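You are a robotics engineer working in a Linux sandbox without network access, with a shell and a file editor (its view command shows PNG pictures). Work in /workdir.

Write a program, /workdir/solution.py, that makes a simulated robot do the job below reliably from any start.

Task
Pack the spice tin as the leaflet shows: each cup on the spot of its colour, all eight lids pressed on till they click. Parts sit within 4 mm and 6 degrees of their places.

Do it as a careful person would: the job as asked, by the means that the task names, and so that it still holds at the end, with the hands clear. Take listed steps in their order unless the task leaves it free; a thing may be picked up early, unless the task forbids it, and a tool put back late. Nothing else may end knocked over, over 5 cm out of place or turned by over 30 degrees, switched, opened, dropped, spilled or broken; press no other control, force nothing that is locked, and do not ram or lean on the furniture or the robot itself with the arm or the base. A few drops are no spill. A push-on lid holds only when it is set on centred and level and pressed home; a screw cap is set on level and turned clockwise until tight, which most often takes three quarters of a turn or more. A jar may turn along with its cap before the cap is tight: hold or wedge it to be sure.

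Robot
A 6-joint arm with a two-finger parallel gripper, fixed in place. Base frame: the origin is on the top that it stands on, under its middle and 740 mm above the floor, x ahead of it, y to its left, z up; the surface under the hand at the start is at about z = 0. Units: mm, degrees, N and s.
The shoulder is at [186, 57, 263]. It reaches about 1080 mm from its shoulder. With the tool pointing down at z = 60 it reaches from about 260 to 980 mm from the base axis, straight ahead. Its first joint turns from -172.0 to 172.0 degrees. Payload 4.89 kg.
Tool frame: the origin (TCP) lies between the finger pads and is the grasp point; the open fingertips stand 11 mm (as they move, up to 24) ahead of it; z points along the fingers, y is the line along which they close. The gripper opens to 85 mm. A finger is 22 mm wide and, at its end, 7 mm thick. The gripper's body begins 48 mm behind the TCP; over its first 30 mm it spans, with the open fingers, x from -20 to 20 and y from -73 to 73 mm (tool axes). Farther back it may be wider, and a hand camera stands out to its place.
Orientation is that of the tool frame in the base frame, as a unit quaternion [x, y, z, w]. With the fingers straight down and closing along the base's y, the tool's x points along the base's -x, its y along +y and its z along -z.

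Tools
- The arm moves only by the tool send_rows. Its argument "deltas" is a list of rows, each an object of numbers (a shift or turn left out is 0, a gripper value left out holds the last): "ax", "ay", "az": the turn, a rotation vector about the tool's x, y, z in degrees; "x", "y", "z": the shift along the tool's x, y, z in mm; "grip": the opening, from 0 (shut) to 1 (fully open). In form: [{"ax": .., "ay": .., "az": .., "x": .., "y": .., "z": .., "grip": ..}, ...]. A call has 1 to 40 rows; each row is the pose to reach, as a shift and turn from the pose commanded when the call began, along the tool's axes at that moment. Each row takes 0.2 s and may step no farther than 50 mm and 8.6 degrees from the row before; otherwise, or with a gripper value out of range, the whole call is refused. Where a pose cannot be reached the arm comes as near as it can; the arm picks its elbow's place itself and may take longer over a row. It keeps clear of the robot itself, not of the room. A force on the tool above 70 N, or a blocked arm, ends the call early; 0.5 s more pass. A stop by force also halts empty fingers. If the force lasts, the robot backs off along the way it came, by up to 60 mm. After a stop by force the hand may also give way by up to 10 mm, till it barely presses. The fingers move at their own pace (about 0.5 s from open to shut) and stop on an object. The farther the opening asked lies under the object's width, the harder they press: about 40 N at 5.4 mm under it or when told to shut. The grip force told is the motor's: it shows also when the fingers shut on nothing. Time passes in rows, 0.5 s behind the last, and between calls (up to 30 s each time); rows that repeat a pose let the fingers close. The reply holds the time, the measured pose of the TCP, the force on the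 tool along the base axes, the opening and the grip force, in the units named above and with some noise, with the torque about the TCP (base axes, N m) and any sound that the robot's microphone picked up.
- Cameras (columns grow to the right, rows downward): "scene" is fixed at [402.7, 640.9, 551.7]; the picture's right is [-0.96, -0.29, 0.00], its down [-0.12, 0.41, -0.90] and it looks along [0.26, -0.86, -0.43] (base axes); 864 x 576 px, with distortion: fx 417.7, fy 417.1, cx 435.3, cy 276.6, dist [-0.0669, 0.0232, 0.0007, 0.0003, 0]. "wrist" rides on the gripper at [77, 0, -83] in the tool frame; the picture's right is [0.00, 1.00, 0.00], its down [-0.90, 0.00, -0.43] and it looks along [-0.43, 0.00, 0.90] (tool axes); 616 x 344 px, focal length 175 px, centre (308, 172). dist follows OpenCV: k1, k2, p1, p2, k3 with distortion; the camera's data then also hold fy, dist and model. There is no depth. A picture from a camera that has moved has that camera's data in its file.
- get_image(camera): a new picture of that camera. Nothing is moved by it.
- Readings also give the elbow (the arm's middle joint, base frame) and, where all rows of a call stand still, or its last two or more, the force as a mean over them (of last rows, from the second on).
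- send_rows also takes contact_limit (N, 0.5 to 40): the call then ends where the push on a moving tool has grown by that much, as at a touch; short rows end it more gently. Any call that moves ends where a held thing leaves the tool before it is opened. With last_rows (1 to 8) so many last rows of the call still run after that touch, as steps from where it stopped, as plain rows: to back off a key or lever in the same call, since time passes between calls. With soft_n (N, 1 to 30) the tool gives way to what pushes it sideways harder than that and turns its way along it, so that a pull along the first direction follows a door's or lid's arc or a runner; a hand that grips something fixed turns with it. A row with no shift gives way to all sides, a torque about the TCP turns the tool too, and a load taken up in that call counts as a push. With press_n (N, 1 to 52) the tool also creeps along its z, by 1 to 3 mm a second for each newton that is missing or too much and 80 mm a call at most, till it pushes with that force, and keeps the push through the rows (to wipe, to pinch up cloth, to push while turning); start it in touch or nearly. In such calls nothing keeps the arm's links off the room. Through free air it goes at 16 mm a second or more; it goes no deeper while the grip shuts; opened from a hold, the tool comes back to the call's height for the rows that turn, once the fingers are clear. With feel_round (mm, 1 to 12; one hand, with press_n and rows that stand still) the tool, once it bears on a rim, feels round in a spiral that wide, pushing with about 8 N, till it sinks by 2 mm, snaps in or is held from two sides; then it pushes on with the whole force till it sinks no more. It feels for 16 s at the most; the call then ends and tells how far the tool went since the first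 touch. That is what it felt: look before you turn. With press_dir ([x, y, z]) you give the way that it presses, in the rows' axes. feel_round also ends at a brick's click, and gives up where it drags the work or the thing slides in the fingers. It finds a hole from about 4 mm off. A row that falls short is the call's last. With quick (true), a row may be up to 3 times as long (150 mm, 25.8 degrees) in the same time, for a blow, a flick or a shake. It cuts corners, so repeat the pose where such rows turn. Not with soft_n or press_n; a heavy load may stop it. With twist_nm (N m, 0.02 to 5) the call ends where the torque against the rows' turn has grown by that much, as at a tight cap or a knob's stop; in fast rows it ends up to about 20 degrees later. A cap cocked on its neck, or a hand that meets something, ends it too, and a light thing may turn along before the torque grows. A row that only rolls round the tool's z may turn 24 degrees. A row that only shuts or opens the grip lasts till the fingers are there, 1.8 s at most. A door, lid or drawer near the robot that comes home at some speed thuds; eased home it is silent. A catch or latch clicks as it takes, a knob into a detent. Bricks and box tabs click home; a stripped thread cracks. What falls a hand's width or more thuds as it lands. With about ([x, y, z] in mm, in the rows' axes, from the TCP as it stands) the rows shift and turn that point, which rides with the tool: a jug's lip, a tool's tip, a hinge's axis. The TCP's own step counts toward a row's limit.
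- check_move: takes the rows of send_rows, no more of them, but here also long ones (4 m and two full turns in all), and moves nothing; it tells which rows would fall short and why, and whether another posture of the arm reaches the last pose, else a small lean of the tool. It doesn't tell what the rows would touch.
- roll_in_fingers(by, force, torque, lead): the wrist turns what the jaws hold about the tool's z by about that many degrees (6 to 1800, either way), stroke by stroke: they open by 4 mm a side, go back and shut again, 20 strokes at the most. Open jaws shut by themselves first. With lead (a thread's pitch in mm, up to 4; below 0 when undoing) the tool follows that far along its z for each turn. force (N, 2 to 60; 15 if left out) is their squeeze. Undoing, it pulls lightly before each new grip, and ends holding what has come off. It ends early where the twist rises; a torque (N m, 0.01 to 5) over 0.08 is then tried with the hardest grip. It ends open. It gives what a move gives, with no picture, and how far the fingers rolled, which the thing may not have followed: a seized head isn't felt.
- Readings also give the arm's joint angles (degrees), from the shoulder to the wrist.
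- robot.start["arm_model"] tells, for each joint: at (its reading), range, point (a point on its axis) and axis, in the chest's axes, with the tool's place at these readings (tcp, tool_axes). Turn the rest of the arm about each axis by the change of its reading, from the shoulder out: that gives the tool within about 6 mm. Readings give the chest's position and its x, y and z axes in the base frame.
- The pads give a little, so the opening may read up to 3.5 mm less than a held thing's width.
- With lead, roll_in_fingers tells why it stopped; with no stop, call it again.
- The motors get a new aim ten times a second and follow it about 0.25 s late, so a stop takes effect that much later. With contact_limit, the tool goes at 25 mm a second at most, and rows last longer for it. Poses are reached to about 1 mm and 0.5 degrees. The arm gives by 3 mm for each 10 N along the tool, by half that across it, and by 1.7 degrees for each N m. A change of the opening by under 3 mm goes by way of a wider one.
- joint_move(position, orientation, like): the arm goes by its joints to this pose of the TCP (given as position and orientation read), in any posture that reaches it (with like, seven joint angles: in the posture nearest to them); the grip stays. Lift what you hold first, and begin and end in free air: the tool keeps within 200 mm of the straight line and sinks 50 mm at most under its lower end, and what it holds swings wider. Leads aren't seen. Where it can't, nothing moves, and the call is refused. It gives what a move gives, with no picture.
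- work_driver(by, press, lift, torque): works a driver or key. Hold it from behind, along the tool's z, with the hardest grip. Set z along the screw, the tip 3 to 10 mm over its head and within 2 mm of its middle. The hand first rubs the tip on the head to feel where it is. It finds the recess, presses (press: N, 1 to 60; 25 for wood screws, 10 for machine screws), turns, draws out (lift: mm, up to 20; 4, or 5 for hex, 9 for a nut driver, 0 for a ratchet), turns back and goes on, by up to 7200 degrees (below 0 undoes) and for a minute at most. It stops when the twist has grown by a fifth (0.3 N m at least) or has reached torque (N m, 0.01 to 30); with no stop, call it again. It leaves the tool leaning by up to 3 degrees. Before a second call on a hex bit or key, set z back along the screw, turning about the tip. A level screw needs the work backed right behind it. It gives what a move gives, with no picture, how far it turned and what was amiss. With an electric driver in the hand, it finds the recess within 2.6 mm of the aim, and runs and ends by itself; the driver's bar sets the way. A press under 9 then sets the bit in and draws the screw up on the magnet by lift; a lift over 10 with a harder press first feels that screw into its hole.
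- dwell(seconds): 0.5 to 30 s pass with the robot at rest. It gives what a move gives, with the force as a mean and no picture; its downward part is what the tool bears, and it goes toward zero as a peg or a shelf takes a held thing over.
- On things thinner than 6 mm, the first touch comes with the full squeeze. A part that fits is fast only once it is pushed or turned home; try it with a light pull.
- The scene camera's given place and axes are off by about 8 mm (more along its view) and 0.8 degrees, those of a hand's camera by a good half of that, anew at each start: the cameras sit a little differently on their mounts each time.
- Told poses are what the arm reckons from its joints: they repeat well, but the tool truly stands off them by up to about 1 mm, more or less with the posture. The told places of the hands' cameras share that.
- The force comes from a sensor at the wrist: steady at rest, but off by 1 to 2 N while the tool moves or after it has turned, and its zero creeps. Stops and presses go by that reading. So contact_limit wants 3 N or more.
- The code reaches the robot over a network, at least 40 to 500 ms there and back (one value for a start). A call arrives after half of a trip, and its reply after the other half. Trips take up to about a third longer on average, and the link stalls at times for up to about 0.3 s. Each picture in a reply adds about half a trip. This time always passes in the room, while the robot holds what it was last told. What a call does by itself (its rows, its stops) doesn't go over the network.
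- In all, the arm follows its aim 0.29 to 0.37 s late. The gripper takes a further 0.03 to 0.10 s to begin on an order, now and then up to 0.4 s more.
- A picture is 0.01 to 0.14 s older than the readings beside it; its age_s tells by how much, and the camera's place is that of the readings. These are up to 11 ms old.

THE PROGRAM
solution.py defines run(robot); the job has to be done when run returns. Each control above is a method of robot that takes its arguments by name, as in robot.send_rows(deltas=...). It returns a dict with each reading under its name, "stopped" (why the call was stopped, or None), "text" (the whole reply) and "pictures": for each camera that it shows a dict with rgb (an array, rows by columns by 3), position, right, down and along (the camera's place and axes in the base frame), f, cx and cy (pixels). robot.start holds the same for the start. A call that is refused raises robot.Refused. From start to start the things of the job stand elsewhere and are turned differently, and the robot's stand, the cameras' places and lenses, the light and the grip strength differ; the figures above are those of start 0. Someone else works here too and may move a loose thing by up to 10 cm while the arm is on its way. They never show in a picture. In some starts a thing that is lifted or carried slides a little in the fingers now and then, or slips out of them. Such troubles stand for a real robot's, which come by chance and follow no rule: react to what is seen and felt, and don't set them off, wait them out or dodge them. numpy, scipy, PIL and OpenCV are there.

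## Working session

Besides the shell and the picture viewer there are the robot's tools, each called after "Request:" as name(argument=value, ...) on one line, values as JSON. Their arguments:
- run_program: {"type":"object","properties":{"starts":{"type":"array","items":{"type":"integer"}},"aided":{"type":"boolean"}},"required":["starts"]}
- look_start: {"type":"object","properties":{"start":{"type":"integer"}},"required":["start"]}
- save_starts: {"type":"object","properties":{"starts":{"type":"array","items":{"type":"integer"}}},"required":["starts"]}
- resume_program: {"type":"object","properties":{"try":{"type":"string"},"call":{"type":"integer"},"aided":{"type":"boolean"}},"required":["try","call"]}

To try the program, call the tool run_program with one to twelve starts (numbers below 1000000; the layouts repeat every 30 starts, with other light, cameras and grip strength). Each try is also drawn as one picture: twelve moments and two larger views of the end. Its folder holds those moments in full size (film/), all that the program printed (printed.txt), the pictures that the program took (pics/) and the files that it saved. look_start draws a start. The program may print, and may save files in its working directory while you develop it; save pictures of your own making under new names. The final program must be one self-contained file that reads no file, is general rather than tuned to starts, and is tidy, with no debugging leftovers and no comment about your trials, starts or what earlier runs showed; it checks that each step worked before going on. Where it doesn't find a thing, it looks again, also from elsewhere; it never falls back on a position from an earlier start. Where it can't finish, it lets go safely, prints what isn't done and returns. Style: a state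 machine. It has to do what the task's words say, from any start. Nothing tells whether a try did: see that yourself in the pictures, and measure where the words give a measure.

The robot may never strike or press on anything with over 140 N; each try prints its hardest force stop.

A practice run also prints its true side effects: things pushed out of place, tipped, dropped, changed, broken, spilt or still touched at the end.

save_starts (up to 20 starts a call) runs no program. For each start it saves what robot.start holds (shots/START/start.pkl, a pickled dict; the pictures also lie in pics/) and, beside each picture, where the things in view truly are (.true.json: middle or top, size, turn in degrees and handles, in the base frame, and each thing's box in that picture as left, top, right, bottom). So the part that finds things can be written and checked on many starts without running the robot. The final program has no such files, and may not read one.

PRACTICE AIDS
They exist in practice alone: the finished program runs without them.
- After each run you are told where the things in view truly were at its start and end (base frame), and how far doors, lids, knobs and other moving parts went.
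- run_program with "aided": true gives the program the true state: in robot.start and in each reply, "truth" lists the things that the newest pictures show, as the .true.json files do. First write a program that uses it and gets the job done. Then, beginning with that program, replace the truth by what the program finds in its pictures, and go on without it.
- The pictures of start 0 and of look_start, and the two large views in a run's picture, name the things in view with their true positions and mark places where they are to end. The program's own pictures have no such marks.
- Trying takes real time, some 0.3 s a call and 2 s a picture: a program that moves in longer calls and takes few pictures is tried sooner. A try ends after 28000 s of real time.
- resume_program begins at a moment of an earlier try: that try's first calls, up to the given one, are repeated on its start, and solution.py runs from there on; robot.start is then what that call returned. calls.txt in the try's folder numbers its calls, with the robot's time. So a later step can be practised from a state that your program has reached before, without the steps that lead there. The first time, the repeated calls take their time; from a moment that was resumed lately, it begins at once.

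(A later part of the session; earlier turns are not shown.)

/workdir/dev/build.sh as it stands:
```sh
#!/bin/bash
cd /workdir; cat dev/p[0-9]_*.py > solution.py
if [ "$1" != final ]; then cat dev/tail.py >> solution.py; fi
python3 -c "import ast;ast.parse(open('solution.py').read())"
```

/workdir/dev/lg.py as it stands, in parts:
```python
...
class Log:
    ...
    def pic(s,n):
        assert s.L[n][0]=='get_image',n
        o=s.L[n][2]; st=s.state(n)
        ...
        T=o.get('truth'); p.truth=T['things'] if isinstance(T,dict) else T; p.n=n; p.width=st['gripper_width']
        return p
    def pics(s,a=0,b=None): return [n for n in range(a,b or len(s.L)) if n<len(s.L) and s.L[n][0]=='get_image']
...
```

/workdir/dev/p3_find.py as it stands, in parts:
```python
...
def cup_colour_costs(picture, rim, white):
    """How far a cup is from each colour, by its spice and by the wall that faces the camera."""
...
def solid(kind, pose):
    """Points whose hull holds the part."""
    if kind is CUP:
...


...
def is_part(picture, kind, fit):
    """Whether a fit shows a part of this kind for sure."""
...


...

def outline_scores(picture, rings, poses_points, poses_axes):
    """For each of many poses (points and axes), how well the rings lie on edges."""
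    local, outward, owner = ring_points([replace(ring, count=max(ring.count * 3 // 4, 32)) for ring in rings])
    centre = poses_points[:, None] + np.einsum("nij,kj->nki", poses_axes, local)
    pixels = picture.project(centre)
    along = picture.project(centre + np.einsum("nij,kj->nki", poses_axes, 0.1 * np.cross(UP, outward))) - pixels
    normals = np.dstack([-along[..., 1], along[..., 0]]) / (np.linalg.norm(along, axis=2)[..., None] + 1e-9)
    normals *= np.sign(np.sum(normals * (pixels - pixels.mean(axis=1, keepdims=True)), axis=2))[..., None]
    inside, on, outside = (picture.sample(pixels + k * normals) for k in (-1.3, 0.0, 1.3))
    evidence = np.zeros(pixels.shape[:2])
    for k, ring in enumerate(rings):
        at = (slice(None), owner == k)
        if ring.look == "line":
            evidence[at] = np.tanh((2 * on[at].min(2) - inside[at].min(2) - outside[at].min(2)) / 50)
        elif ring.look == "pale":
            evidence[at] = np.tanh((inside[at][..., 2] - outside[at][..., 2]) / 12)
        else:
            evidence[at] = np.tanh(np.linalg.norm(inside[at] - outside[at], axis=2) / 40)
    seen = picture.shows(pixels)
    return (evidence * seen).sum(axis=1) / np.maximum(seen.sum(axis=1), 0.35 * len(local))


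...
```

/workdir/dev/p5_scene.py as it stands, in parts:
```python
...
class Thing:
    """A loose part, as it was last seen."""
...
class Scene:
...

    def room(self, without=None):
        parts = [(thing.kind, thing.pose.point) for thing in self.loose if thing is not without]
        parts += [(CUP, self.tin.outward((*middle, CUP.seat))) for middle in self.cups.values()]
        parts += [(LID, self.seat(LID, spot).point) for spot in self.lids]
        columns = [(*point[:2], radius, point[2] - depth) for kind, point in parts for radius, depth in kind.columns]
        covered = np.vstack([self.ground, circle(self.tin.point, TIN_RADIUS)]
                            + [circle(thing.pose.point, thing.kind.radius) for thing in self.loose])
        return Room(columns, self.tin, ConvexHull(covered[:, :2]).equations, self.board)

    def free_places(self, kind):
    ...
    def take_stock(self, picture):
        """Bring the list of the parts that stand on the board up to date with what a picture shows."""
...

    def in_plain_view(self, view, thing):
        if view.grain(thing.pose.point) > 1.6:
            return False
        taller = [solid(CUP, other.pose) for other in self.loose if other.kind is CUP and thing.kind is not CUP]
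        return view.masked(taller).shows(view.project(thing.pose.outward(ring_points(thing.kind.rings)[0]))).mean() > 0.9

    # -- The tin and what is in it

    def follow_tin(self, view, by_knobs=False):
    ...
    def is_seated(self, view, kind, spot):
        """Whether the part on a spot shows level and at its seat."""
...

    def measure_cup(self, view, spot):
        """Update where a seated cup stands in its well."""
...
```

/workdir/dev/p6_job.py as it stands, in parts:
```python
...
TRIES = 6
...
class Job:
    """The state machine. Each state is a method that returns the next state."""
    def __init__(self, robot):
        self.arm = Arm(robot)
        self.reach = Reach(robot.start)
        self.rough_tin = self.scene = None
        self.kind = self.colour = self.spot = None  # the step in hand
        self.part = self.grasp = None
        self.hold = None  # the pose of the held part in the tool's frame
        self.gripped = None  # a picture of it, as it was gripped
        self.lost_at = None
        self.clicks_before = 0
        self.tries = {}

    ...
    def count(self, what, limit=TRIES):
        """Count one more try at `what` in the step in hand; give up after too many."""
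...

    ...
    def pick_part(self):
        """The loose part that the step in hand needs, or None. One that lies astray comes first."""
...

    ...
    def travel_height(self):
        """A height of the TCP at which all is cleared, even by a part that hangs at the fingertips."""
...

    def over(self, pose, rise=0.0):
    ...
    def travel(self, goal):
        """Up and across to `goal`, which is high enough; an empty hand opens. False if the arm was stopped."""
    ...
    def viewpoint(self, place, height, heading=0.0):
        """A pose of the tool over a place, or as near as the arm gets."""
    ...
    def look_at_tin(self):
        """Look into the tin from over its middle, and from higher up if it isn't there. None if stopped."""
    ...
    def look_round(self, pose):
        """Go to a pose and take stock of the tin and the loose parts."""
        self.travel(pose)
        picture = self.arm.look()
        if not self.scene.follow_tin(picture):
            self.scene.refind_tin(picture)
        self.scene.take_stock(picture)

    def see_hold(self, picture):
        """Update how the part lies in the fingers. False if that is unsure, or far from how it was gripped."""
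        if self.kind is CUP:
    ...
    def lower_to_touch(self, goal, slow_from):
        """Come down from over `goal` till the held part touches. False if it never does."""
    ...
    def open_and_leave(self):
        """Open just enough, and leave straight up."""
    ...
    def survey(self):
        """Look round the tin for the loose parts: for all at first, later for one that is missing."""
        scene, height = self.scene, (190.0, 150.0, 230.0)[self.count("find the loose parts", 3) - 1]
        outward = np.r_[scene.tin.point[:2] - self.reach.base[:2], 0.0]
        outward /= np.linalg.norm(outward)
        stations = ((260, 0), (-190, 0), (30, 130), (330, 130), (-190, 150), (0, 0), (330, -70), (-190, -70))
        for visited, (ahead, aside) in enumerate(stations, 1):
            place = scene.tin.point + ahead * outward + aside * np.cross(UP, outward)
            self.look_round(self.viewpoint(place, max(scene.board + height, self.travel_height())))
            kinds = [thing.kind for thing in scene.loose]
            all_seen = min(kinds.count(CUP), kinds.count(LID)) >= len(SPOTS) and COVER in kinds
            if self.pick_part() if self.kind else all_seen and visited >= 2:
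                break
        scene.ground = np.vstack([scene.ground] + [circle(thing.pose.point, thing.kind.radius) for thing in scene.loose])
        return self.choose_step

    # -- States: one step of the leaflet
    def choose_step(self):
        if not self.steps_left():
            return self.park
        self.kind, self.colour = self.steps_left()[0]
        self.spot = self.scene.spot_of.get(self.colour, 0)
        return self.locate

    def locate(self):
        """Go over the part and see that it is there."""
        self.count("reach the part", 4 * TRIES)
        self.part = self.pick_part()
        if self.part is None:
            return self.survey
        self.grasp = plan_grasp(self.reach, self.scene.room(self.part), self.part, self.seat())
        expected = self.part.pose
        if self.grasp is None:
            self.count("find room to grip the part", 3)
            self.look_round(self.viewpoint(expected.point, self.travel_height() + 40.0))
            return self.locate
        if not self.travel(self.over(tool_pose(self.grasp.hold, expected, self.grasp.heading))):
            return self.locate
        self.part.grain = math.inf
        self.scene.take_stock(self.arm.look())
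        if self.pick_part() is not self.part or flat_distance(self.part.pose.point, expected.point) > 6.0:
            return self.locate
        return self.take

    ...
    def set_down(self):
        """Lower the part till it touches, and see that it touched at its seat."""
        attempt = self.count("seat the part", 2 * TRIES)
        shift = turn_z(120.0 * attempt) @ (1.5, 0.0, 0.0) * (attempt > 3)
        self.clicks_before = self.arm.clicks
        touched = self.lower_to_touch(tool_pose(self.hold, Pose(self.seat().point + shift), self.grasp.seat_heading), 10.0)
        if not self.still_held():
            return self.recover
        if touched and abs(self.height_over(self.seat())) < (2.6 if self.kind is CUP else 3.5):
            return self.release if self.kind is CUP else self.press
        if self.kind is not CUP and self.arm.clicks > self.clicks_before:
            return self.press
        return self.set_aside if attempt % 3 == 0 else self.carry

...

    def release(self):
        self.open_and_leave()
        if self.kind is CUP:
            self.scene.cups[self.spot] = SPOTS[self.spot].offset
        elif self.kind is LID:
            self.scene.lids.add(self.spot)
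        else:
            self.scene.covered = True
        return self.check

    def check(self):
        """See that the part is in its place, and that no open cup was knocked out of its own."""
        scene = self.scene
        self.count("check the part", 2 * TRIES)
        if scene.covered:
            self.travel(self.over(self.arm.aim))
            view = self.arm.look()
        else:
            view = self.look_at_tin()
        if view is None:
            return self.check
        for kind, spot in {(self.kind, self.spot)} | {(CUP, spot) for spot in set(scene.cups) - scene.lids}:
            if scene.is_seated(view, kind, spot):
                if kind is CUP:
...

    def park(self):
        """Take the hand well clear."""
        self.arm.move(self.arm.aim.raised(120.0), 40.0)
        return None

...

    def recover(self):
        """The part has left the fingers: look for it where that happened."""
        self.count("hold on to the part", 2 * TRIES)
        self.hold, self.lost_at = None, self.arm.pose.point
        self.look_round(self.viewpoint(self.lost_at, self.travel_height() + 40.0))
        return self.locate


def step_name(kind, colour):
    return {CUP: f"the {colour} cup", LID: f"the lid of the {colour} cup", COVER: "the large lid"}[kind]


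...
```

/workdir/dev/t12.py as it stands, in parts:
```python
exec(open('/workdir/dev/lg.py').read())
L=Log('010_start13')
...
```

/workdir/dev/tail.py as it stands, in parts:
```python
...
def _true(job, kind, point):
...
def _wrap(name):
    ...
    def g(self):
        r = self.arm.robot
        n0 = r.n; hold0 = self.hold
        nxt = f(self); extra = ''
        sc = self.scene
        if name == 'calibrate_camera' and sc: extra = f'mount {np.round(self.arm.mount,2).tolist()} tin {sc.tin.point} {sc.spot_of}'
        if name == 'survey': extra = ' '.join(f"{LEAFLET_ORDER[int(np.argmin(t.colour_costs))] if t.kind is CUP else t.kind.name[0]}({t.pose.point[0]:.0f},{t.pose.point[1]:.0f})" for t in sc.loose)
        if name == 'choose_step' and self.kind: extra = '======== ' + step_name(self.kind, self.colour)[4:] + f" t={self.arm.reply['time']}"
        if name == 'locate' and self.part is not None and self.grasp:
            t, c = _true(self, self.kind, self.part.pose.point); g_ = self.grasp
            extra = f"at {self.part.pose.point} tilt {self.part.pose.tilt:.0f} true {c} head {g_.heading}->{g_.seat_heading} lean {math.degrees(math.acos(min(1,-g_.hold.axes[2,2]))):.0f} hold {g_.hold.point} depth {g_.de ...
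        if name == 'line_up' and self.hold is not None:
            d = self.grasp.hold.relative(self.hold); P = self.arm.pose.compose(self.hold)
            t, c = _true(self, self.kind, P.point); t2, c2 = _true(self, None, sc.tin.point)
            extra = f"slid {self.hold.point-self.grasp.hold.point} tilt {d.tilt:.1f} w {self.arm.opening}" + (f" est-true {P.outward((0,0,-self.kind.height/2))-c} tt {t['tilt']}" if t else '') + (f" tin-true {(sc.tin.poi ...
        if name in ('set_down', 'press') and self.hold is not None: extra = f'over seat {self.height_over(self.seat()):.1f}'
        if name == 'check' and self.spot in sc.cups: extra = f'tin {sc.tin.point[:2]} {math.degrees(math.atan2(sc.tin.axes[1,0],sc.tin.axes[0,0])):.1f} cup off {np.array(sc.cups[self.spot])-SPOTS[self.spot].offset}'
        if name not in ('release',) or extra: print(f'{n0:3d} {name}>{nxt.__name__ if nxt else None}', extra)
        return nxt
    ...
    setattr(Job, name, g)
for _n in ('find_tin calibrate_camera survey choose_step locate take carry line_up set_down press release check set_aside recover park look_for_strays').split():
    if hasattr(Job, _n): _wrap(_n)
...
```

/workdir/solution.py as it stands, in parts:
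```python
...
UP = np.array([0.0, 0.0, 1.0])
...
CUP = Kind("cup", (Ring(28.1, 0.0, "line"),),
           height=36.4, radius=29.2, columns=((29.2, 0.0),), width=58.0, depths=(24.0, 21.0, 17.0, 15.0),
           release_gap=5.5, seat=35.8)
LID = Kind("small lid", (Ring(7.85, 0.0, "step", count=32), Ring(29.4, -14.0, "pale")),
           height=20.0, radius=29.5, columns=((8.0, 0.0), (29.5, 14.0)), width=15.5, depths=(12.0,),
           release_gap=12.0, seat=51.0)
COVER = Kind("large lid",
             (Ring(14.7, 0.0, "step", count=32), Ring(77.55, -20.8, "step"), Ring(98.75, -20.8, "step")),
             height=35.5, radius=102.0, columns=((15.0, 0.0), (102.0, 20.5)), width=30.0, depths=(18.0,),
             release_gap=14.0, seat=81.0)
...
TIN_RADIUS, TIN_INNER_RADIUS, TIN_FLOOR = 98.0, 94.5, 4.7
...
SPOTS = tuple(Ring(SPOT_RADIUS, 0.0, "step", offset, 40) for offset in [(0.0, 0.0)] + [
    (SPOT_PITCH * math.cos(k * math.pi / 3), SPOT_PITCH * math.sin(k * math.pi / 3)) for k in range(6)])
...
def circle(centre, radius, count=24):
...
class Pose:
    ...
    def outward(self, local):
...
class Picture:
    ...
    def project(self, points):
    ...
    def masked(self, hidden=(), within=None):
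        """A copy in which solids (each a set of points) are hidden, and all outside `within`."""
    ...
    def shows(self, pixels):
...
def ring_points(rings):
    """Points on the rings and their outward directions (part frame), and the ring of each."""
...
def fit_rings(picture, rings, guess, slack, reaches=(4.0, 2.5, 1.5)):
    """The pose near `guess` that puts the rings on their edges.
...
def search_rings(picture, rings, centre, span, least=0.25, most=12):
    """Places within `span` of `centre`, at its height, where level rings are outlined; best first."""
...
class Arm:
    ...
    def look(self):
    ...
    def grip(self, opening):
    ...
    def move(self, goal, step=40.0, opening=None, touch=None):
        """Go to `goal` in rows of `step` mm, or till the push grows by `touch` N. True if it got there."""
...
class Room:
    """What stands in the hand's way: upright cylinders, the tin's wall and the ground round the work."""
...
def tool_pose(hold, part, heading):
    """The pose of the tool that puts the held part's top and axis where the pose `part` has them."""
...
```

```bash
cd /workdir; cp solution.py dev/old/v2_solution.py; mkdir -p dev/old/v2; cp dev/p[0-9]_*.py dev/tail.py dev/old/v2/
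python3 - <<'EOF'
import re
def sub(path, old, new):
    s = open(path).read()
    assert s.count(old) == 1, (path, old, s.count(old))
    open(path, 'w').write(s.replace(old, new))

sub('dev/p3_find.py', '''def outline_scores(''', '''def fit_leaning(picture, kind, pose):
    """Fit a part whose height and tilt are known only roughly."""
    return fit_rings(picture, kind.rings, pose, (5, 5, 8, 12, 12, 0), (6.0, 4.0, 2.5, 1.5))


def find_leaning(picture, kind, near, span):
    """The poses of the parts of a kind, also of those that lean or lie higher or lower; surest first."""
    fits = [fit_leaning(picture, kind, Pose(place)) for rise in range(-10, 61, 10)
            for place in search_rings(picture, kind.rings, near + rise * UP, span, least=0.08, most=10)]
    return [fit.pose for fit in sorted(fits, key=lambda fit: -fit.support.mean())
            if is_part(picture, kind, fit) and fit.pose.tilt < 30.0]


def outline_scores(''')

sub('dev/p5_scene.py', '''    def room(self, without=None):
        parts = [(thing.kind, thing.pose.point) for thing in self.loose if thing is not without]
        parts += [(CUP, self.tin.outward((*middle, CUP.seat))) for middle in self.cups.values()]
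        parts += [(LID, self.seat(LID, spot).point) for spot in self.lids]
        columns = [(*point[:2], radius, point[2] - depth) for kind, point in parts for radius, depth in kind.columns]
''', '''    def parts(self, without=None):
        """The kind and the top of each part that is loose or in the tin."""
        return ([(thing.kind, thing.pose.point) for thing in self.loose if thing is not without]
                + [(CUP, self.tin.outward((*middle, CUP.seat))) for middle in self.cups.values()]
                + [(LID, self.seat(LID, spot).point) for spot in self.lids])

    def lacks(self, kind):
        """Whether a part of this kind is neither packed nor known to lie anywhere."""
        known = sum(other is kind for other, _ in self.parts())
        return known + self.covered < 1 if kind is COVER else known < len(SPOTS)

    def room(self, without=None):
        columns = [(*top[:2], radius, top[2] - depth)
                   for kind, top in self.parts(without) for radius, depth in kind.columns]
''')

sub('dev/p5_scene.py', '''    def in_plain_view(self, view, thing):
        if view.grain(thing.pose.point) > 1.6:
            return False
        taller = [solid(CUP, other.pose) for other in self.loose if other.kind is CUP and thing.kind is not CUP]
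        return view.masked(taller).shows(view.project(thing.pose.outward(ring_points(thing.kind.rings)[0]))).mean() > 0.9

    # -- The tin and what is in it
''', '''    def note_astray(self, picture, kind):
        """Enter a part that leans, or lies in the tin or on another part, if one shows."""
        known = [picture.project(top) for other, top in self.parts() if other is kind]
        for pose in find_leaning(picture, kind, np.r_[picture.tool.point[:2], self.board + kind.height], 130.0):
            grain = picture.grain(pose.point)
            costs = cup_colour_costs(picture, pose.point, self.white) if kind is CUP else None
            is_new = all(np.linalg.norm(picture.project(pose.point) - pixel) * grain > 12.0 for pixel in known)
            if is_new and grain < 1.3 and (kind is not CUP or costs is not None and costs.min() < 0.3):
                self.loose.append(Thing(kind, pose, grain, costs, astray=True))
                return

    def in_plain_view(self, view, thing):
        taller = [solid(CUP, other.pose) for other in self.loose if other.kind is CUP and thing.kind is not CUP]
        outline = view.project(thing.pose.outward(ring_points(thing.kind.rings)[0]))
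        return view.grain(thing.pose.point) <= 1.6 and view.masked(taller).shows(outline).mean() > 0.9

    # -- The tin and what is in it

    def mark_packed(self, kind, spot):
        if kind is CUP:
            self.cups[spot] = SPOTS[spot].offset
        elif kind is LID:
            self.lids.add(spot)
        else:
            self.covered = True

    def mark_unpacked(self, kind, spot):
        if kind is CUP:
            del self.cups[spot]
        elif kind is LID:
            self.lids.remove(spot)
        else:
            self.covered = False
''')

sub('dev/p6_job.py', '''        self.lost_at = None
''', '''        self.lost_at = None
        self.doubted = []  # the kinds and spots of packed parts that didn't show as seated
''')

sub('dev/p6_job.py', '''        self.scene.take_stock(picture)

    def see_hold''', '''        self.scene.take_stock(picture)
        return picture

    def see_hold''')
sub('dev/p6_job.py', '''        """Go to a pose and take stock of the tin and the loose parts."""''',
 '''        """Go to a pose and take stock of the tin and the loose parts. Returns the picture."""''')

sub('dev/p6_job.py', '''            self.look_round(self.viewpoint(place, max(scene.board + height, self.travel_height())))
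            kinds = [thing.kind for thing in scene.loose]
            all_seen = min(kinds.count(CUP), kinds.count(LID)) >= len(SPOTS) and COVER in kinds
            if self.pick_part() if self.kind else all_seen and visited >= 2:
                break
        scene.ground = np.vstack([scene.ground] + [circle(thing.pose.point, thing.kind.radius) for thing in scene.loose])
        return self.choose_step
''', '''            picture = self.look_round(self.viewpoint(place, max(scene.board + height, self.travel_height())))
            if rounds > 1 and scene.lacks(self.kind):
                scene.note_astray(picture, self.kind)
            if self.pick_part() if self.kind else visited >= 2 and not any(map(scene.lacks, (CUP, LID, COVER))):
                break
        scene.ground = scene.covered_ground()
        return self.choose_step
''')
sub('dev/p6_job.py', '''        scene, height = self.scene, (190.0, 150.0, 230.0)[self.count("find the loose parts", 3) - 1]
''', '''        rounds = self.count("find the loose parts", 3)
        scene, height = self.scene, (190.0, 150.0, 230.0)[rounds - 1]
''')
sub('dev/p5_scene.py', '''        covered = np.vstack([self.ground, circle(self.tin.point, TIN_RADIUS)]
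                            + [circle(thing.pose.point, thing.kind.radius) for thing in self.loose])
        return Room(columns, self.tin, ConvexHull(covered[:, :2]).equations, self.board)
''', '''        return Room(columns, self.tin, ConvexHull(self.covered_ground()[:, :2]).equations, self.board)

    def covered_ground(self):
        """Points round the ground that the tin and the parts stand on or have stood on."""
        return np.vstack([self.ground, circle(self.tin.point, TIN_RADIUS)]
                         + [circle(thing.pose.point, thing.kind.radius) for thing in self.loose])
''')

sub('dev/p6_job.py', '''        self.part.grain = math.inf
        self.scene.take_stock(self.arm.look())
''', '''        picture, self.part.grain = self.arm.look(), math.inf
        self.scene.take_stock(picture)
        if self.part.astray:
            self.part.pose = fit_leaning(picture, self.kind, expected).pose
''')

s = open('dev/p6_job.py').read()
a = s.index('    def release(self):'); b = s.index('    def park(self):')
s = s[:a] + '''    def release(self):
        self.open_and_leave()
        self.scene.mark_packed(self.kind, self.spot)
        return self.check

    def check(self):
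        """See that the part is in its place, and that no open cup was knocked out of its own."""
        scene = self.scene
        self.count("check the part", 2 * TRIES)
        if scene.covered:
            view = self.arm.look() if self.travel(self.over(self.arm.aim)) else None
        else:
            view = self.look_at_tin()
        if view is None:
            return self.check
        open_spots = set(scene.cups) - scene.lids
        parts = {(self.kind, self.spot)} | {(CUP, spot) for spot in open_spots}
        self.doubted = [part for part in parts if not scene.is_seated(view, *part)]
        for spot in open_spots:
            scene.measure_cup(view, spot)
        return self.check_again if self.doubted else self.choose_step

    def park(self):''' + s[b + len('    def park(self):'):]
a = s.index('    def recover(self):'); b = s.index('def step_name(')
s = s[:a] + '''    def check_again(self):
        """Look from other sides at each doubted part. One that never shows as seated is to be packed anew."""
        scene = self.scene
        for kind, spot in self.doubted:
            seat = scene.seat(kind, spot).point
            for heading in (0.0, 90.0, -90.0):
                self.travel(self.viewpoint(seat, self.travel_height() + 10.0, heading))
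                if scene.is_seated(self.arm.look(), kind, spot):
                    break
            else:
                scene.mark_unpacked(kind, spot)
                self.lost_at = seat
        return self.choose_step

    def recover(self):
        """The part has left the fingers."""
        self.count("hold on to the part", 2 * TRIES)
        self.hold, self.lost_at = None, self.arm.pose.point
        return self.search

    def search(self):
        """Look for a lost part from several sides: where it was last, and in the tin."""
        scene = self.scene
        for place, heading in itertools.product((self.lost_at, scene.tin.point), (0.0, 90.0, -90.0)):
            picture = self.look_round(self.viewpoint(place, self.travel_height() + 40.0, heading))
            if scene.lacks(self.kind):
                scene.note_astray(picture, self.kind)
            if not scene.lacks(self.kind):
                break
        self.lost_at = None
        return self.locate


''' + s[b:]
open('dev/p6_job.py', 'w').write(s)
sub('dev/p6_job.py', '''        self.spot = self.scene.spot_of.get(self.colour, 0)
        return self.locate
''', '''        self.spot = self.scene.spot_of.get(self.colour, 0)
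        return self.locate if self.lost_at is None else self.search
''')
sub('dev/tail.py', "park look_for_strays", "park check_again search")
sub('dev/tail.py', "        if name == 'survey':", "        if name in ('search',): extra = ' '.join(f\"{t.kind.name} {t.pose.point} tilt {t.pose.tilt:.0f} true {_true(self, t.kind, t.pose.point)[1]}\" for t in sc.loose if t.astray)\n        if name == 'survey':")
sub('dev/tail.py', "        if name not in ('release',)", "        if name == 'check' and self.doubted: extra += f' DOUBT {[(k.name, s_) for k, s_ in self.doubted]}'\n        if name not in ('release',)")
EOF
dev/build.sh; awk 'length>120{print FILENAME": "FNR": "length}' dev/p[0-9]_*.py; cat dev/lg.py | head -80
```

```text
dev/p6_job.py: 406: 123
exec(open('/workdir/dev/load.py').read())
import re
class Log:
    def __init__(s,d):
        s.d=d=d if d.startswith('runs') else 'runs/'+d
        s.L=pickle.load(open(d+'/log.pkl','rb')); s.trace=open(d+'/trace.txt').read()
        m=re.findall(r'mount (\[.*?\])',s.trace); s.mount=np.array(eval(m[-1])) if m else np.zeros(6)
    def state(s,n):
        while s.L[n][0]=='get_image': n-=1
        return s.L[n][2]
    def pic(s,n):
        assert s.L[n][0]=='get_image',n
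        o=s.L[n][2]; st=s.state(n)
        p=Picture(o['pictures']['wrist'],s.mount,Pose(np.array(st['position']),Rotation.from_quat(st['orientation']).as_matrix()),float(np.clip(st['gripper_width'],0,85)))
        T=o.get('truth'); p.truth=T['things'] if isinstance(T,dict) else T; p.n=n; p.width=st['gripper_width']
        return p
    def pics(s,a=0,b=None): return [n for n in range(a,b or len(s.L)) if n<len(s.L) and s.L[n][0]=='get_image']
def episodes(L):
    """(kind, grip pic number, [later held pic numbers], hold)"""
    out=[]; kind=None; cur=None
    for l in L.trace.split('\n'):
        m=re.match(r'\s*(\d+) (\w+)>(\w+)(.*)',l)
        if not m: continue
        n,a,b,rest=int(m.group(1)),m.group(2),m.group(3),m.group(4)
        if cur is not None and cur[1] is None: cur[1]=L.pics(0,n+1)[-1]
        if a=='choose_step': kind=LID if 'lid of' in rest else COVER if 'large' in rest else CUP; name=rest.split('=')[-2].strip()[:-2]
        if a=='locate' and b=='take':
            lean=int(re.search(r'lean (\d+)',rest).group(1)); hp=np.array([float(x) for x in re.search(r'hold \[(.*?)\]',rest).group(1).split()])
            dm=re.search(r'depth (\d+)',rest); dep=float(dm.group(1)) if dm else (12. if kind is LID else 15.)
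            hold=min((make_hold(kind,lean,o,dep) for o in (0,3,-3,6,-6)),key=lambda h:np.linalg.norm(h.point-hp))
        if a=='take' and b=='carry': cur=[kind,None,[],hold,name]; out.append(cur)
        if a=='line_up': cur[2].append(n+1)
    return out
def true_part(p,kind):
    key={CUP:'cup',LID:'small',COVER:'large'}[kind]
    T=[t for t in p.truth if key in t['name'].split()]
    return min(T,key=lambda t:np.linalg.norm(np.array(t['centre'])-p.tool.outward((0,0,20))))
```

```bash
cd /workdir; cat > dev/faults.py <<'EOF'


# ======================= dev faults =======================
_done = set()
_line_up, _set_down = Job.line_up, Job.set_down
def _drop(self, shift=(0, 0, 0)):
    self.arm.move(Pose(self.arm.aim.point + shift, self.arm.aim.axes), 20.0)
    self.arm.grip(self.kind.width + 14)
    self.arm.grip(0.0)if self.kind is not CUP else self.arm.grip(self.kind.width + 14)
    print('   FAULT drop', shift)
    return self.recover
def set_down(self):
    key = (self.kind.name, self.colour)
    if key in FAULTS and key not in _done:
        _done.add(key); how, shift = FAULTS[key]
        if how == 'drop': return _drop(self, np.array(shift, float))
        if how == 'miss':
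            print('   FAULT miss', shift)
            self.lower_to_touch(tool_pose(self.hold, Pose(self.seat().point + shift), self.grasp.seat_heading), 20.0)
            return self.release
    return _set_down(self)
Job.set_down = set_down
EOF
cat > dev/fbuild.sh <<'EOF'
#!/bin/bash
cd /workdir; dev/build.sh; cat dev/faults.py >> solution.py; echo "FAULTS = $1" >> solution.py
python3 -c "import ast;ast.parse(open('solution.py').read())"
EOF
chmod +x dev/fbuild.sh
python3 - <<'EOF'
s=open('/workdir/dev/p6_job.py').read()
old='''        touched = self.lower_to_touch(tool_pose(self.hold, Pose(self.seat().point + shift), self.grasp.seat_heading), 10.0)
'''
new='''        goal = tool_pose(self.hold, Pose(self.seat().point + shift), self.grasp.seat_heading)
        touched = self.lower_to_touch(goal, 10.0)
'''
assert old in s
open('/workdir/dev/p6_job.py','w').write(s.replace(old,new))
EOF
dev/fbuild.sh "{('cup','green'):('miss',(-6,7,0)), ('cup','yellow'):('drop',(0,0,0)), ('small lid','green'):('drop',(8,5,0)), ('small lid','blue'):('miss',(-7,-4,0)), ('large lid',None):('miss',(9,5,0))}"
```

```text
(no output)
```

Request:
run_program(starts=[19,20], aided=true)

```text
start 19: the program ran to its end; ended at 624 s after 375 calls; force stops 0; side effects: none; picture: runs/013_start19/film.png
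truly, at the start (base frame, mm): spice tin middle [700.0, -35.0, 42.0], turned -180.0 degrees; white spice cup middle [1045.0, -100.0, 30.0], turned -180.0 degrees; yellow spice cup middle [865.0, -10.0, 30.0], turned -180.0 degrees; red spice cup middle [1045.0, 80.0, 30.0], turned -180.0 degrees; green spice cup middle [955.0, -100.0, 30.0], turned -180.0 degrees; black spice cup middle [1045.0, -10.0, 30.0], turned -180.0 degrees; blue spice cup middle [955.0, -10.0, 30.0], turned -180.0 degrees; orange spice cup middle [865.0, -100.0, 30.0], turned -180.0 degrees; small clear lid middle [970.0, 133.0, 22.0], turned -180.0 degrees; small clear lid middle [880.0, 133.0, 22.0], turned -180.0 degrees; small clear lid middle [790.0, 133.0, 22.0], turned -180.0 degrees; small clear lid middle [700.0, 133.0, 22.0], turned -180.0 degrees; small clear lid middle [610.0, 133.0, 22.0], turned -180.0 degrees; small clear lid middle [520.0, 133.0, 22.0], turned -180.0 degrees; small clear lid middle [430.0, 133.0, 22.0], turned -180.0 degrees; large window lid middle [450.0, -35.0, 31.0], turned 180.0 degrees
truly, at the end (base frame, mm): spice tin middle [700.0, -35.0, 42.0], turned -180.0 degrees; white spice cup middle [701.0, -35.0, 34.0], turned -176.0 degrees; yellow spice cup middle [637.0, -36.0, 34.0], turned -172.0 degrees; red spice cup middle [669.0, -90.0, 34.0], turned 70.0 degrees; green spice cup middle [733.0, -89.0, 34.0], turned 177.0 degrees; black spice cup middle [764.0, -35.0, 34.0], turned -150.0 degrees; blue spice cup middle [733.0, 19.0, 34.0], turned -179.0 degrees; orange spice cup middle [670.0, 19.0, 34.0], turned -179.0 degrees; small clear lid middle [728.0, 16.0, 60.0], turned 179.0 degrees; small clear lid middle [637.0, -36.0, 58.0],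 turned 180.0 degrees; small clear lid middle [733.0, -89.0, 58.0], turned -173.0 degrees; small clear lid middle [701.0, -35.0, 58.0], turned -180.0 degrees; small clear lid middle [669.0, -90.0, 58.0], turned -180.0 degrees; small clear lid middle [670.0, 19.0, 58.0], turned -180.0 degrees; small clear lid middle [764.0, -35.0, 58.0], turned 180.0 degrees; large window lid middle [700.0, -35.0, 81.0], turned 180.0 degrees
The tin is packed: seven cups on their spots, and all eight lids clicked. cpu 76

start 20: the program ran to its end; ended at 272 s after 124 calls; force stops 0; side effects: none; picture: runs/013_start20/film.png
truly, at the start (base frame, mm): spice tin middle [699.0, -32.0, 42.0], turned -179.0 degrees; white spice cup middle [1045.0, -89.0, 30.0], turned -179.0 degrees; yellow spice cup middle [863.0, -3.0, 30.0], turned -179.0 degrees; red spice cup middle [1041.0, 91.0, 30.0], turned -179.0 degrees; green spice cup middle [955.0, -91.0, 30.0], turned -179.0 degrees; black spice cup middle [1043.0, 1.0, 30.0], turned -179.0 degrees; blue spice cup middle [953.0, -1.0, 30.0], turned -179.0 degrees; orange spice cup middle [865.0, -93.0, 30.0], turned -179.0 degrees; small clear lid middle [965.0, 143.0, 22.0], turned -179.0 degrees; small clear lid middle [875.0, 140.0, 22.0], turned -179.0 degrees; small clear lid middle [785.0, 138.0, 22.0], turned -179.0 degrees; small clear lid middle [695.0, 136.0, 22.0], turned -179.0 degrees; small clear lid middle [605.0, 134.0, 22.0], turned -179.0 degrees; small clear lid middle [515.0, 132.0, 22.0], turned -179.0 degrees; small clear lid middle [425.0, 130.0, 22.0], turned -179.0 degrees; large window lid middle [449.0, -38.0, 31.0], turned -179.0 degrees
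truly, at the end (base frame, mm): spice tin middle [699.0, -32.0, 42.0], turned -179.0 degrees; white spice cup middle [699.0, -32.0, 34.0], turned -179.0 degrees; yellow spice cup middle [863.0, -3.0, 30.0], turned -179.0 degrees; red spice cup middle [1041.0, 91.0, 30.0], turned -179.0 degrees; green spice cup middle [730.0, -81.0, 46.0], turned -170.0 degrees; black spice cup middle [1043.0, 1.0, 30.0], turned -179.0 degrees; blue spice cup middle [953.0, -1.0, 30.0], turned -179.0 degrees; orange spice cup middle [865.0, -93.0, 30.0], turned -179.0 degrees; small clear lid middle [965.0, 143.0, 22.0], turned -179.0 degrees; small clear lid middle [875.0, 140.0, 22.0], turned -179.0 degrees; small clear lid middle [785.0, 138.0, 22.0], turned -179.0 degrees; small clear lid middle [695.0, 136.0, 22.0], turned -179.0 degrees; small clear lid middle [605.0, 134.0, 22.0], turned -179.0 degrees; small clear lid middle [515.0, 132.0, 22.0], turned -179.0 degrees; small clear lid middle [425.0, 130.0, 22.0], turned -179.0 degrees; large window lid middle [449.0, -38.0, 31.0], turned -179.0 degrees
Not finished: 3 tries to find the loose parts were not enough (the green cup). Still to do: the green cup, the red cup, the yellow cup, the orange cup, the blue cup, the black cup, the lid of the white cup, the lid of the green cup, the lid of the red cup, the lid of the yellow cup, the lid of the orange cup, the lid of the blue cup, the lid of the black cup, the large lid. cpu 54
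```

```bash
cd /workdir; python3 dev/odd.py runs/013_* | cut -c1-220
```

```text
##### runs/013_start19
 20 choose_step>locate ======== white cup t=33.7
 20 locate>locate at [1045.7 -100.1   48.7] tilt 0 true [1018.  -86.   30.] head 0->0 lean 22 hold [0.  0.  1.1] depth 17 open 73.0
 22 locate>survey 
 22 survey>choose_step orange(866,-100) green(956,-100) blue(956,-10) yellow(866,-10) s(789,132) s(700,132) s(610,132) red(1045,78) black(1045,-11) s(880,132) s(970,132) l(451,-35) s(431,132
 42 choose_step>locate ======== green cup t=74.6
 42 locate>take at [ 955.5 -100.2   48.7] tilt 0 true [ 955. -100.   30.] head -60->-60 lean 0 hold [-3.   0.  -4.5] depth 24 open 73.0
 51 line_up>set_down slid [-0.3  0.  -0.5] tilt 0.3 w 58.0 est-true [-0.2 -0.2  0.9] tt 0 tin-true [ 0.5 -0.5] gap 4.5
   FAULT miss (-6, 7, 0)
     [54] [724.6 -80.3  83. ] w 58.0 lim 6.0 ['stopped in row 13: TOUCH']
 56 check>check_again tin [700.5 -35.5] 0.1 cup off [0. 0.] DOUBT [('cup', 6)]
 58 check_again>choose_step 
 65 choose_step>search ======== green cup t=114.8
 65 search>locate cup [732.  -88.5  54. ] tilt 9 true [729. -86.  38.]
 67 locate>take at [731.  -88.6  55. ] tilt 10 true [729. -86.  38.] head -60->-60 lean 0 hold [0.  0.  4.5] depth 15 open 73.0
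 76 line_up>set_down slid [-0.  -0.1 -0. ] tilt 0.0 w 58.0 est-true [ 0.1 -0.8 -0.9] tt 0 tin-true [ 0.6 -0.3] gap 5.6
     [80] [732.2 -88.8  56. ] w 58.0 lim 4.0 ['stopped in row 12: TOUCH']
 77 set_down>release over seat -1.3
 82 check>choose_step tin [700.6 -35.4] 0.1 cup off [0.6 0.9]
103 choose_step>locate ======== yellow cup t=184.1
103 locate>take at [865.2 -10.3  48.7] tilt 0 true [865. -10.  30.] head -10->-10 lean 0 hold [-3.   0.   2.5] depth 17 open 73.0
112 line_up>set_down slid [-0.2  0.1 -0.2] tilt 0.3 w 57.2 est-true [ 0.7 -0.5  1.3] tt 0 tin-true [ 0.4 -0.2] gap 2.5
   FAULT drop [0. 0. 0.]
116 recover>search 
116 search>locate cup [639.3 -35.2  51.6] tilt 0 true [638. -35.  34.]
118 locate>take at [638.8 -35.5  52.1] tilt 0 true [638. -35.  34.] head -10->-10 lean 0 hold [-3.   0.   2.5] depth 17 open 64.0
127 line_up>set_down slid [-0.3  0.1 -0.5] tilt 0.3 w 56.8 est-true [1.3 0.2 0.9] tt 0 tin-true [ 0.3 -0.2] gap 2.4
     [131] [635.  -35.2  55.6] w 56.8 lim 4.0 ['stopped in row 10: TOUCH']
128 set_down>release over seat 0.8
133 check>choose_step tin [700.7 -35.4] 0.2 cup off [-1.1 -0.3]
208 choose_step>locate ======== lid of the green cup t=363.8
208 locate>take at [790.1 132.6  32.3] tilt 0 true [790. 133.  22.] head 0->0 lean 0 hold [ 0.   0.  12.5] depth 12 open 30.5
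216 line_up>set_down slid [ 0.5 -0.1  0.3] tilt 0.1 w 15.6 est-true [ 0.  -0.2  0.4] tt 0 tin-true [ 0.8 -0.6] gap 4.1
   FAULT drop [8. 5. 0.]
220 recover>search 
220 search>locate small lid [737.3 -81.6  71.8] tilt 13 true [738. -80.  62.]
222 locate>take at [736.9 -82.5  72.3] tilt 14 true [738. -80.  62.] head 50->50 lean 0 hold [ 0.   0.  12.5] depth 12 open 30.5
230 line_up>set_down slid [-0.1 -0.1 -0. ] tilt 0.1 w 15.6 est-true [-0.4 -0.7  0.4] tt 2 tin-true [ 0.7 -0.8] gap 3.7
     [234] [732.8 -89.3  83. ] w 15.6 lim 4.0 ['stopped in row 11: TOUCH']
231 set_down>press over seat 2.5
     [235] [732.7 -89.6  81.4] w 15.6 lim 14.0 ['heard: snap', 'stopped in row 8: TOUCH']
234 press>release over seat 0.9
237 check>choose_step tin [700.9 -35.3] 0.1 cup off [0.8 0.8]
294 choose_step>locate ======== lid of the blue cup t=496.2
294 locate>take at [970.3 132.8  32.3] tilt 0 true [970. 133.  22.] head 0->0 lean 8 hold [ 0.   0.  13.9] depth 12 open 30.5
302 line_up>set_down slid [ 0.5 -0.2  0.2] tilt 0.2 w 16.0 est-true [ 0.3 -0.6  0.1] tt 0 tin-true [ 1.2 -0.3] gap 4.0
   FAULT miss (-7, -4, 0)
     [306] [724.3  14.3  86.7] w 16.0 lim 4.0 ['stopped in row 16: TOUCH']
308 check>choose_step tin [701.  -35.5] -0.1 cup off [0.3 0. ]
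329 choose_step>locate ======== large lid t=551.6
329 locate>take at [450.4 -35.1  47.3] tilt 0 true [450. -35.  31.] head 0->0 lean 0 hold [0.  0.  5.7] depth 18 open 45.0
337 line_up>set_down slid [ 0.1 -0.2 -0.2] tilt 0.0 w 29.6 est-true [-0.  -0.6 -0.7] tt 0 tin-true [ 1.2 -0.9] gap 13.5
   FAULT miss (9, 5, 0)
     [341] [710.4 -31.2 112.2] w 29.6 lim 4.0 ['stopped in row 13: TOUCH']
343 check>check_again tin [701.2 -35.9] -0.2 cup off [-0.1  1.1] DOUBT [('large lid', 0)]
346 check_again>choose_step 
353 choose_step>search ======== large lid t=589.4
353 search>locate large lid [712.4 -30.8 105.3] tilt 5 true [711. -31.  88.]
355 locate>take at [712.5 -30.6 105. ] tilt 5 true [711. -31.  88.] head 0->0 lean 0 hold [0.  0.  5.7] depth 18 open 45.0
364 line_up>set_down slid [-0.2 -0.1  0.1] tilt 0.1 w 29.6 est-true [ 0.3 -0.4 -1.3] tt 0 tin-true [ 1.2 -1.2] gap 13.7
     [368] [701.  -35.6 104.2] w 29.6 lim 4.0 ['stopped in row 12: TOUCH']
365 set_down>press over seat 0.3
     [369] [700.6 -35.1 103.2] w 29.6 lim 14.0 ['heard: snap', 'stopped in row 7: TOUCH']
368 press>release over seat -0.7
371 check>choose_step tin [701.2 -36.2] -0.2 cup off [-0.1  1.1]
##### runs/013_start20
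 38 choose_step>locate ======== green cup t=75.4
 38 locate>take at [955.6 -90.5  49. ] tilt 0 true [955. -91.  30.] head -60->-60 lean 0 hold [-3.   0.  -4.5] depth 24 open 73.0
 47 line_up>set_down slid [0.1 0.1 0.1] tilt 0.0 w 58.0 est-true [-0.1 -0.3  1.1] tt 0 tin-true [-0.2 -0.1] gap 3.2
   FAULT miss (-6, 7, 0)
     [50] [725.  -75.6  83.7] w 58.0 lim 6.0 ['stopped in row 14: TOUCH']
 52 check>check_again tin [699.1 -31.8] 1.9 cup off [0. 0.] DOUBT [('cup', 6)]
 54 check_again>choose_step 
 61 choose_step>search ======== green cup t=122.3
 61 search>locate cup [736.6 -87.3  54.5] tilt 18 true [730. -81.  46.]
 65 locate>locate at [730.6 -82.2  51.9] tilt 18 true [730. -81.  46.] head -70->-70 lean 0 hold [-6.   0.   4.5] depth 15 open 64.0
 68 locate>take at [730.4 -80.3  52.6] tilt 9 true [730. -81.  46.] head -60->-60 lean 0 hold [0.  0.  4.5] depth 15 open 73.0
 70 take>locate 
 75 locate>survey 
 75 survey>choose_step orange(866,-93) blue(953,-2) yellow(863,-4) s(783,139) s(694,135) s(604,133) red(1039,91) black(1042,2) s(874,139) s(963,140) l(449,-39) s(423,128) s(513,131)
 91 choose_step>locate ======== green cup t=190.7
 91 locate>survey 
 91 survey>choose_step orange(866,-93) blue(953,-2) yellow(863,-3) s(783,138) s(694,135) s(604,133) red(1039,91) black(1042,2) s(874,139) s(965,142) l(449,-38) s(424,128) s(513,131) blue(605
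107 choose_step>locate ======== green cup t=231.7
107 locate>survey 
107 survey>choose_step orange(866,-94) blue(953,-2) yellow(863,-4) s(783,139) s(692,137) s(604,133) red(1039,91) black(1042,2) s(874,139) s(963,140) l(449,-38) s(424,128) s(513,131) blue(605
123 choose_step>locate ======== green cup t=268.2
123 locate>survey 
123 park>None 
Not finished: 3 tries to find the loose parts were not enough (the green cup). Still to do: the green cup, the red cup, the yellow cup, the orange cup, the blue cup, the black cup, the lid o
```

```bash
cd /workdir; cat dev/load.py; sed -n '/^def draw/,$p' dev/load.py | head -5; python3 - <<'EOF'
exec(open('/workdir/dev/lg.py').read())
L=Log('013_start20')
ns=L.pics(52,76); print(ns)
ims=[]
for n in ns[:9]:
    p=L.pic(n); t=[t for t in p.truth if 'green' in t['name']]
    print(n, p.tool.point, t[0] if t and n==ns[0] else (t[0]['centre'], t[0]['tilt']) if t else None)
    im=p.rgb.astype(np.uint8).copy(); cv2.putText(im,str(n),(5,20),0,0.6,(255,0,0),2); ims.append(im)
while len(ims)%3: ims.append(ims[0]*0)
cv2.imwrite('m.png',np.vstack([np.hstack(ims[i:i+3]) for i in range(0,len(ims),3)])[...,::-1])
EOF
```

```text
import pickle,glob,sys,time,os
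_src=''.join(open(f).read() for f in sorted(glob.glob('/workdir/dev/p[0-9]_*.py')))
exec(compile(_src,'/workdir/dev/all.py','exec'))
open('/workdir/dev/all.py','w').write(_src)
np.set_printoptions(precision=2,suppress=True,linewidth=170)
def ld(f,mount=np.zeros(6)):
    o=pickle.load(open(f,'rb')); s=o['state']
    p=Picture(o['pictures']['wrist'],mount,Pose(np.array(s['position']),Rotation.from_quat(s['orientation']).as_matrix()),s['gripper_width'])
    T=o.get('truth'); p.truth=T['things'] if isinstance(T,dict) else T
    return p
def draw(p,items=(),sc=2,mask=True):
    im=cv2.resize(p.rgb.clip(0,255).astype(np.uint8),None,fx=sc,fy=sc,interpolation=cv2.INTER_CUBIC)
    if mask:
        m=cv2.resize(p.clear,None,fx=sc,fy=sc,interpolation=cv2.INTER_NEAREST)
        cv2.drawContours(im,cv2.findContours(m,cv2.RETR_LIST,cv2.CHAIN_APPROX_NONE)[0],-1,(255,0,255),1)
    for rings,pose in items:
        for u in p.project(pose.outward(ring_points(rings)[0])):
            cv2.circle(im,tuple(np.rint((u+.5)*sc-.5).astype(int).clip(-9999,9999).tolist()),1,(0,255,0),-1)
    return im
def show(ims,cols=2):
    while len(ims)%cols: ims.append(ims[0]*0)
    cv2.imwrite('/workdir/m.png',np.vstack([np.hstack(ims[i:i+cols]) for i in range(0,len(ims),cols)])[...,::-1])
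def draw(p,items=(),sc=2,mask=True):
    im=cv2.resize(p.rgb.clip(0,255).astype(np.uint8),None,fx=sc,fy=sc,interpolation=cv2.INTER_CUBIC)
    if mask:
        m=cv2.resize(p.clear,None,fx=sc,fy=sc,interpolation=cv2.INTER_NEAREST)
        cv2.drawContours(im,cv2.findContours(m,cv2.RETR_LIST,cv2.CHAIN_APPROX_NONE)[0],-1,(255,0,255),1)
[54, 56, 58, 61, 63, 65, 68, 70, 72, 75]
54 [705.7 -45.2 113.3] {'name': 'green spice cup', 'centre': [730.0, -81.0, 46.0], 'size': [58.0, 58.0, 36.0], 'yaw': -170.0, 'tilt': 49, 'foot_top_z': [4.0, 88.0]}
56 [731.8 -85.1 122.9] ([730.0, -81.0, 46.0], 49)
58 [731.7 -84.7 123. ] ([730.0, -81.0, 46.0], 49)
61 [732.  -84.7 123.1] ([730.0, -81.0, 46.0], 49)
63 [732.2 -84.5 153.5] ([730.0, -81.0, 46.0], 49)
65 [732.1 -84.6 153.1] ([730.0, -81.0, 46.0], 49)
68 [733.4 -81.8 113.5] ([730.0, -81.0, 46.0], 49)
70 [729.  -82.2 112.6] ([730.0, -81.0, 46.0], 49)
72 [725.4 -77.9  83.3] ([730.0, -81.0, 46.0], 49)
```

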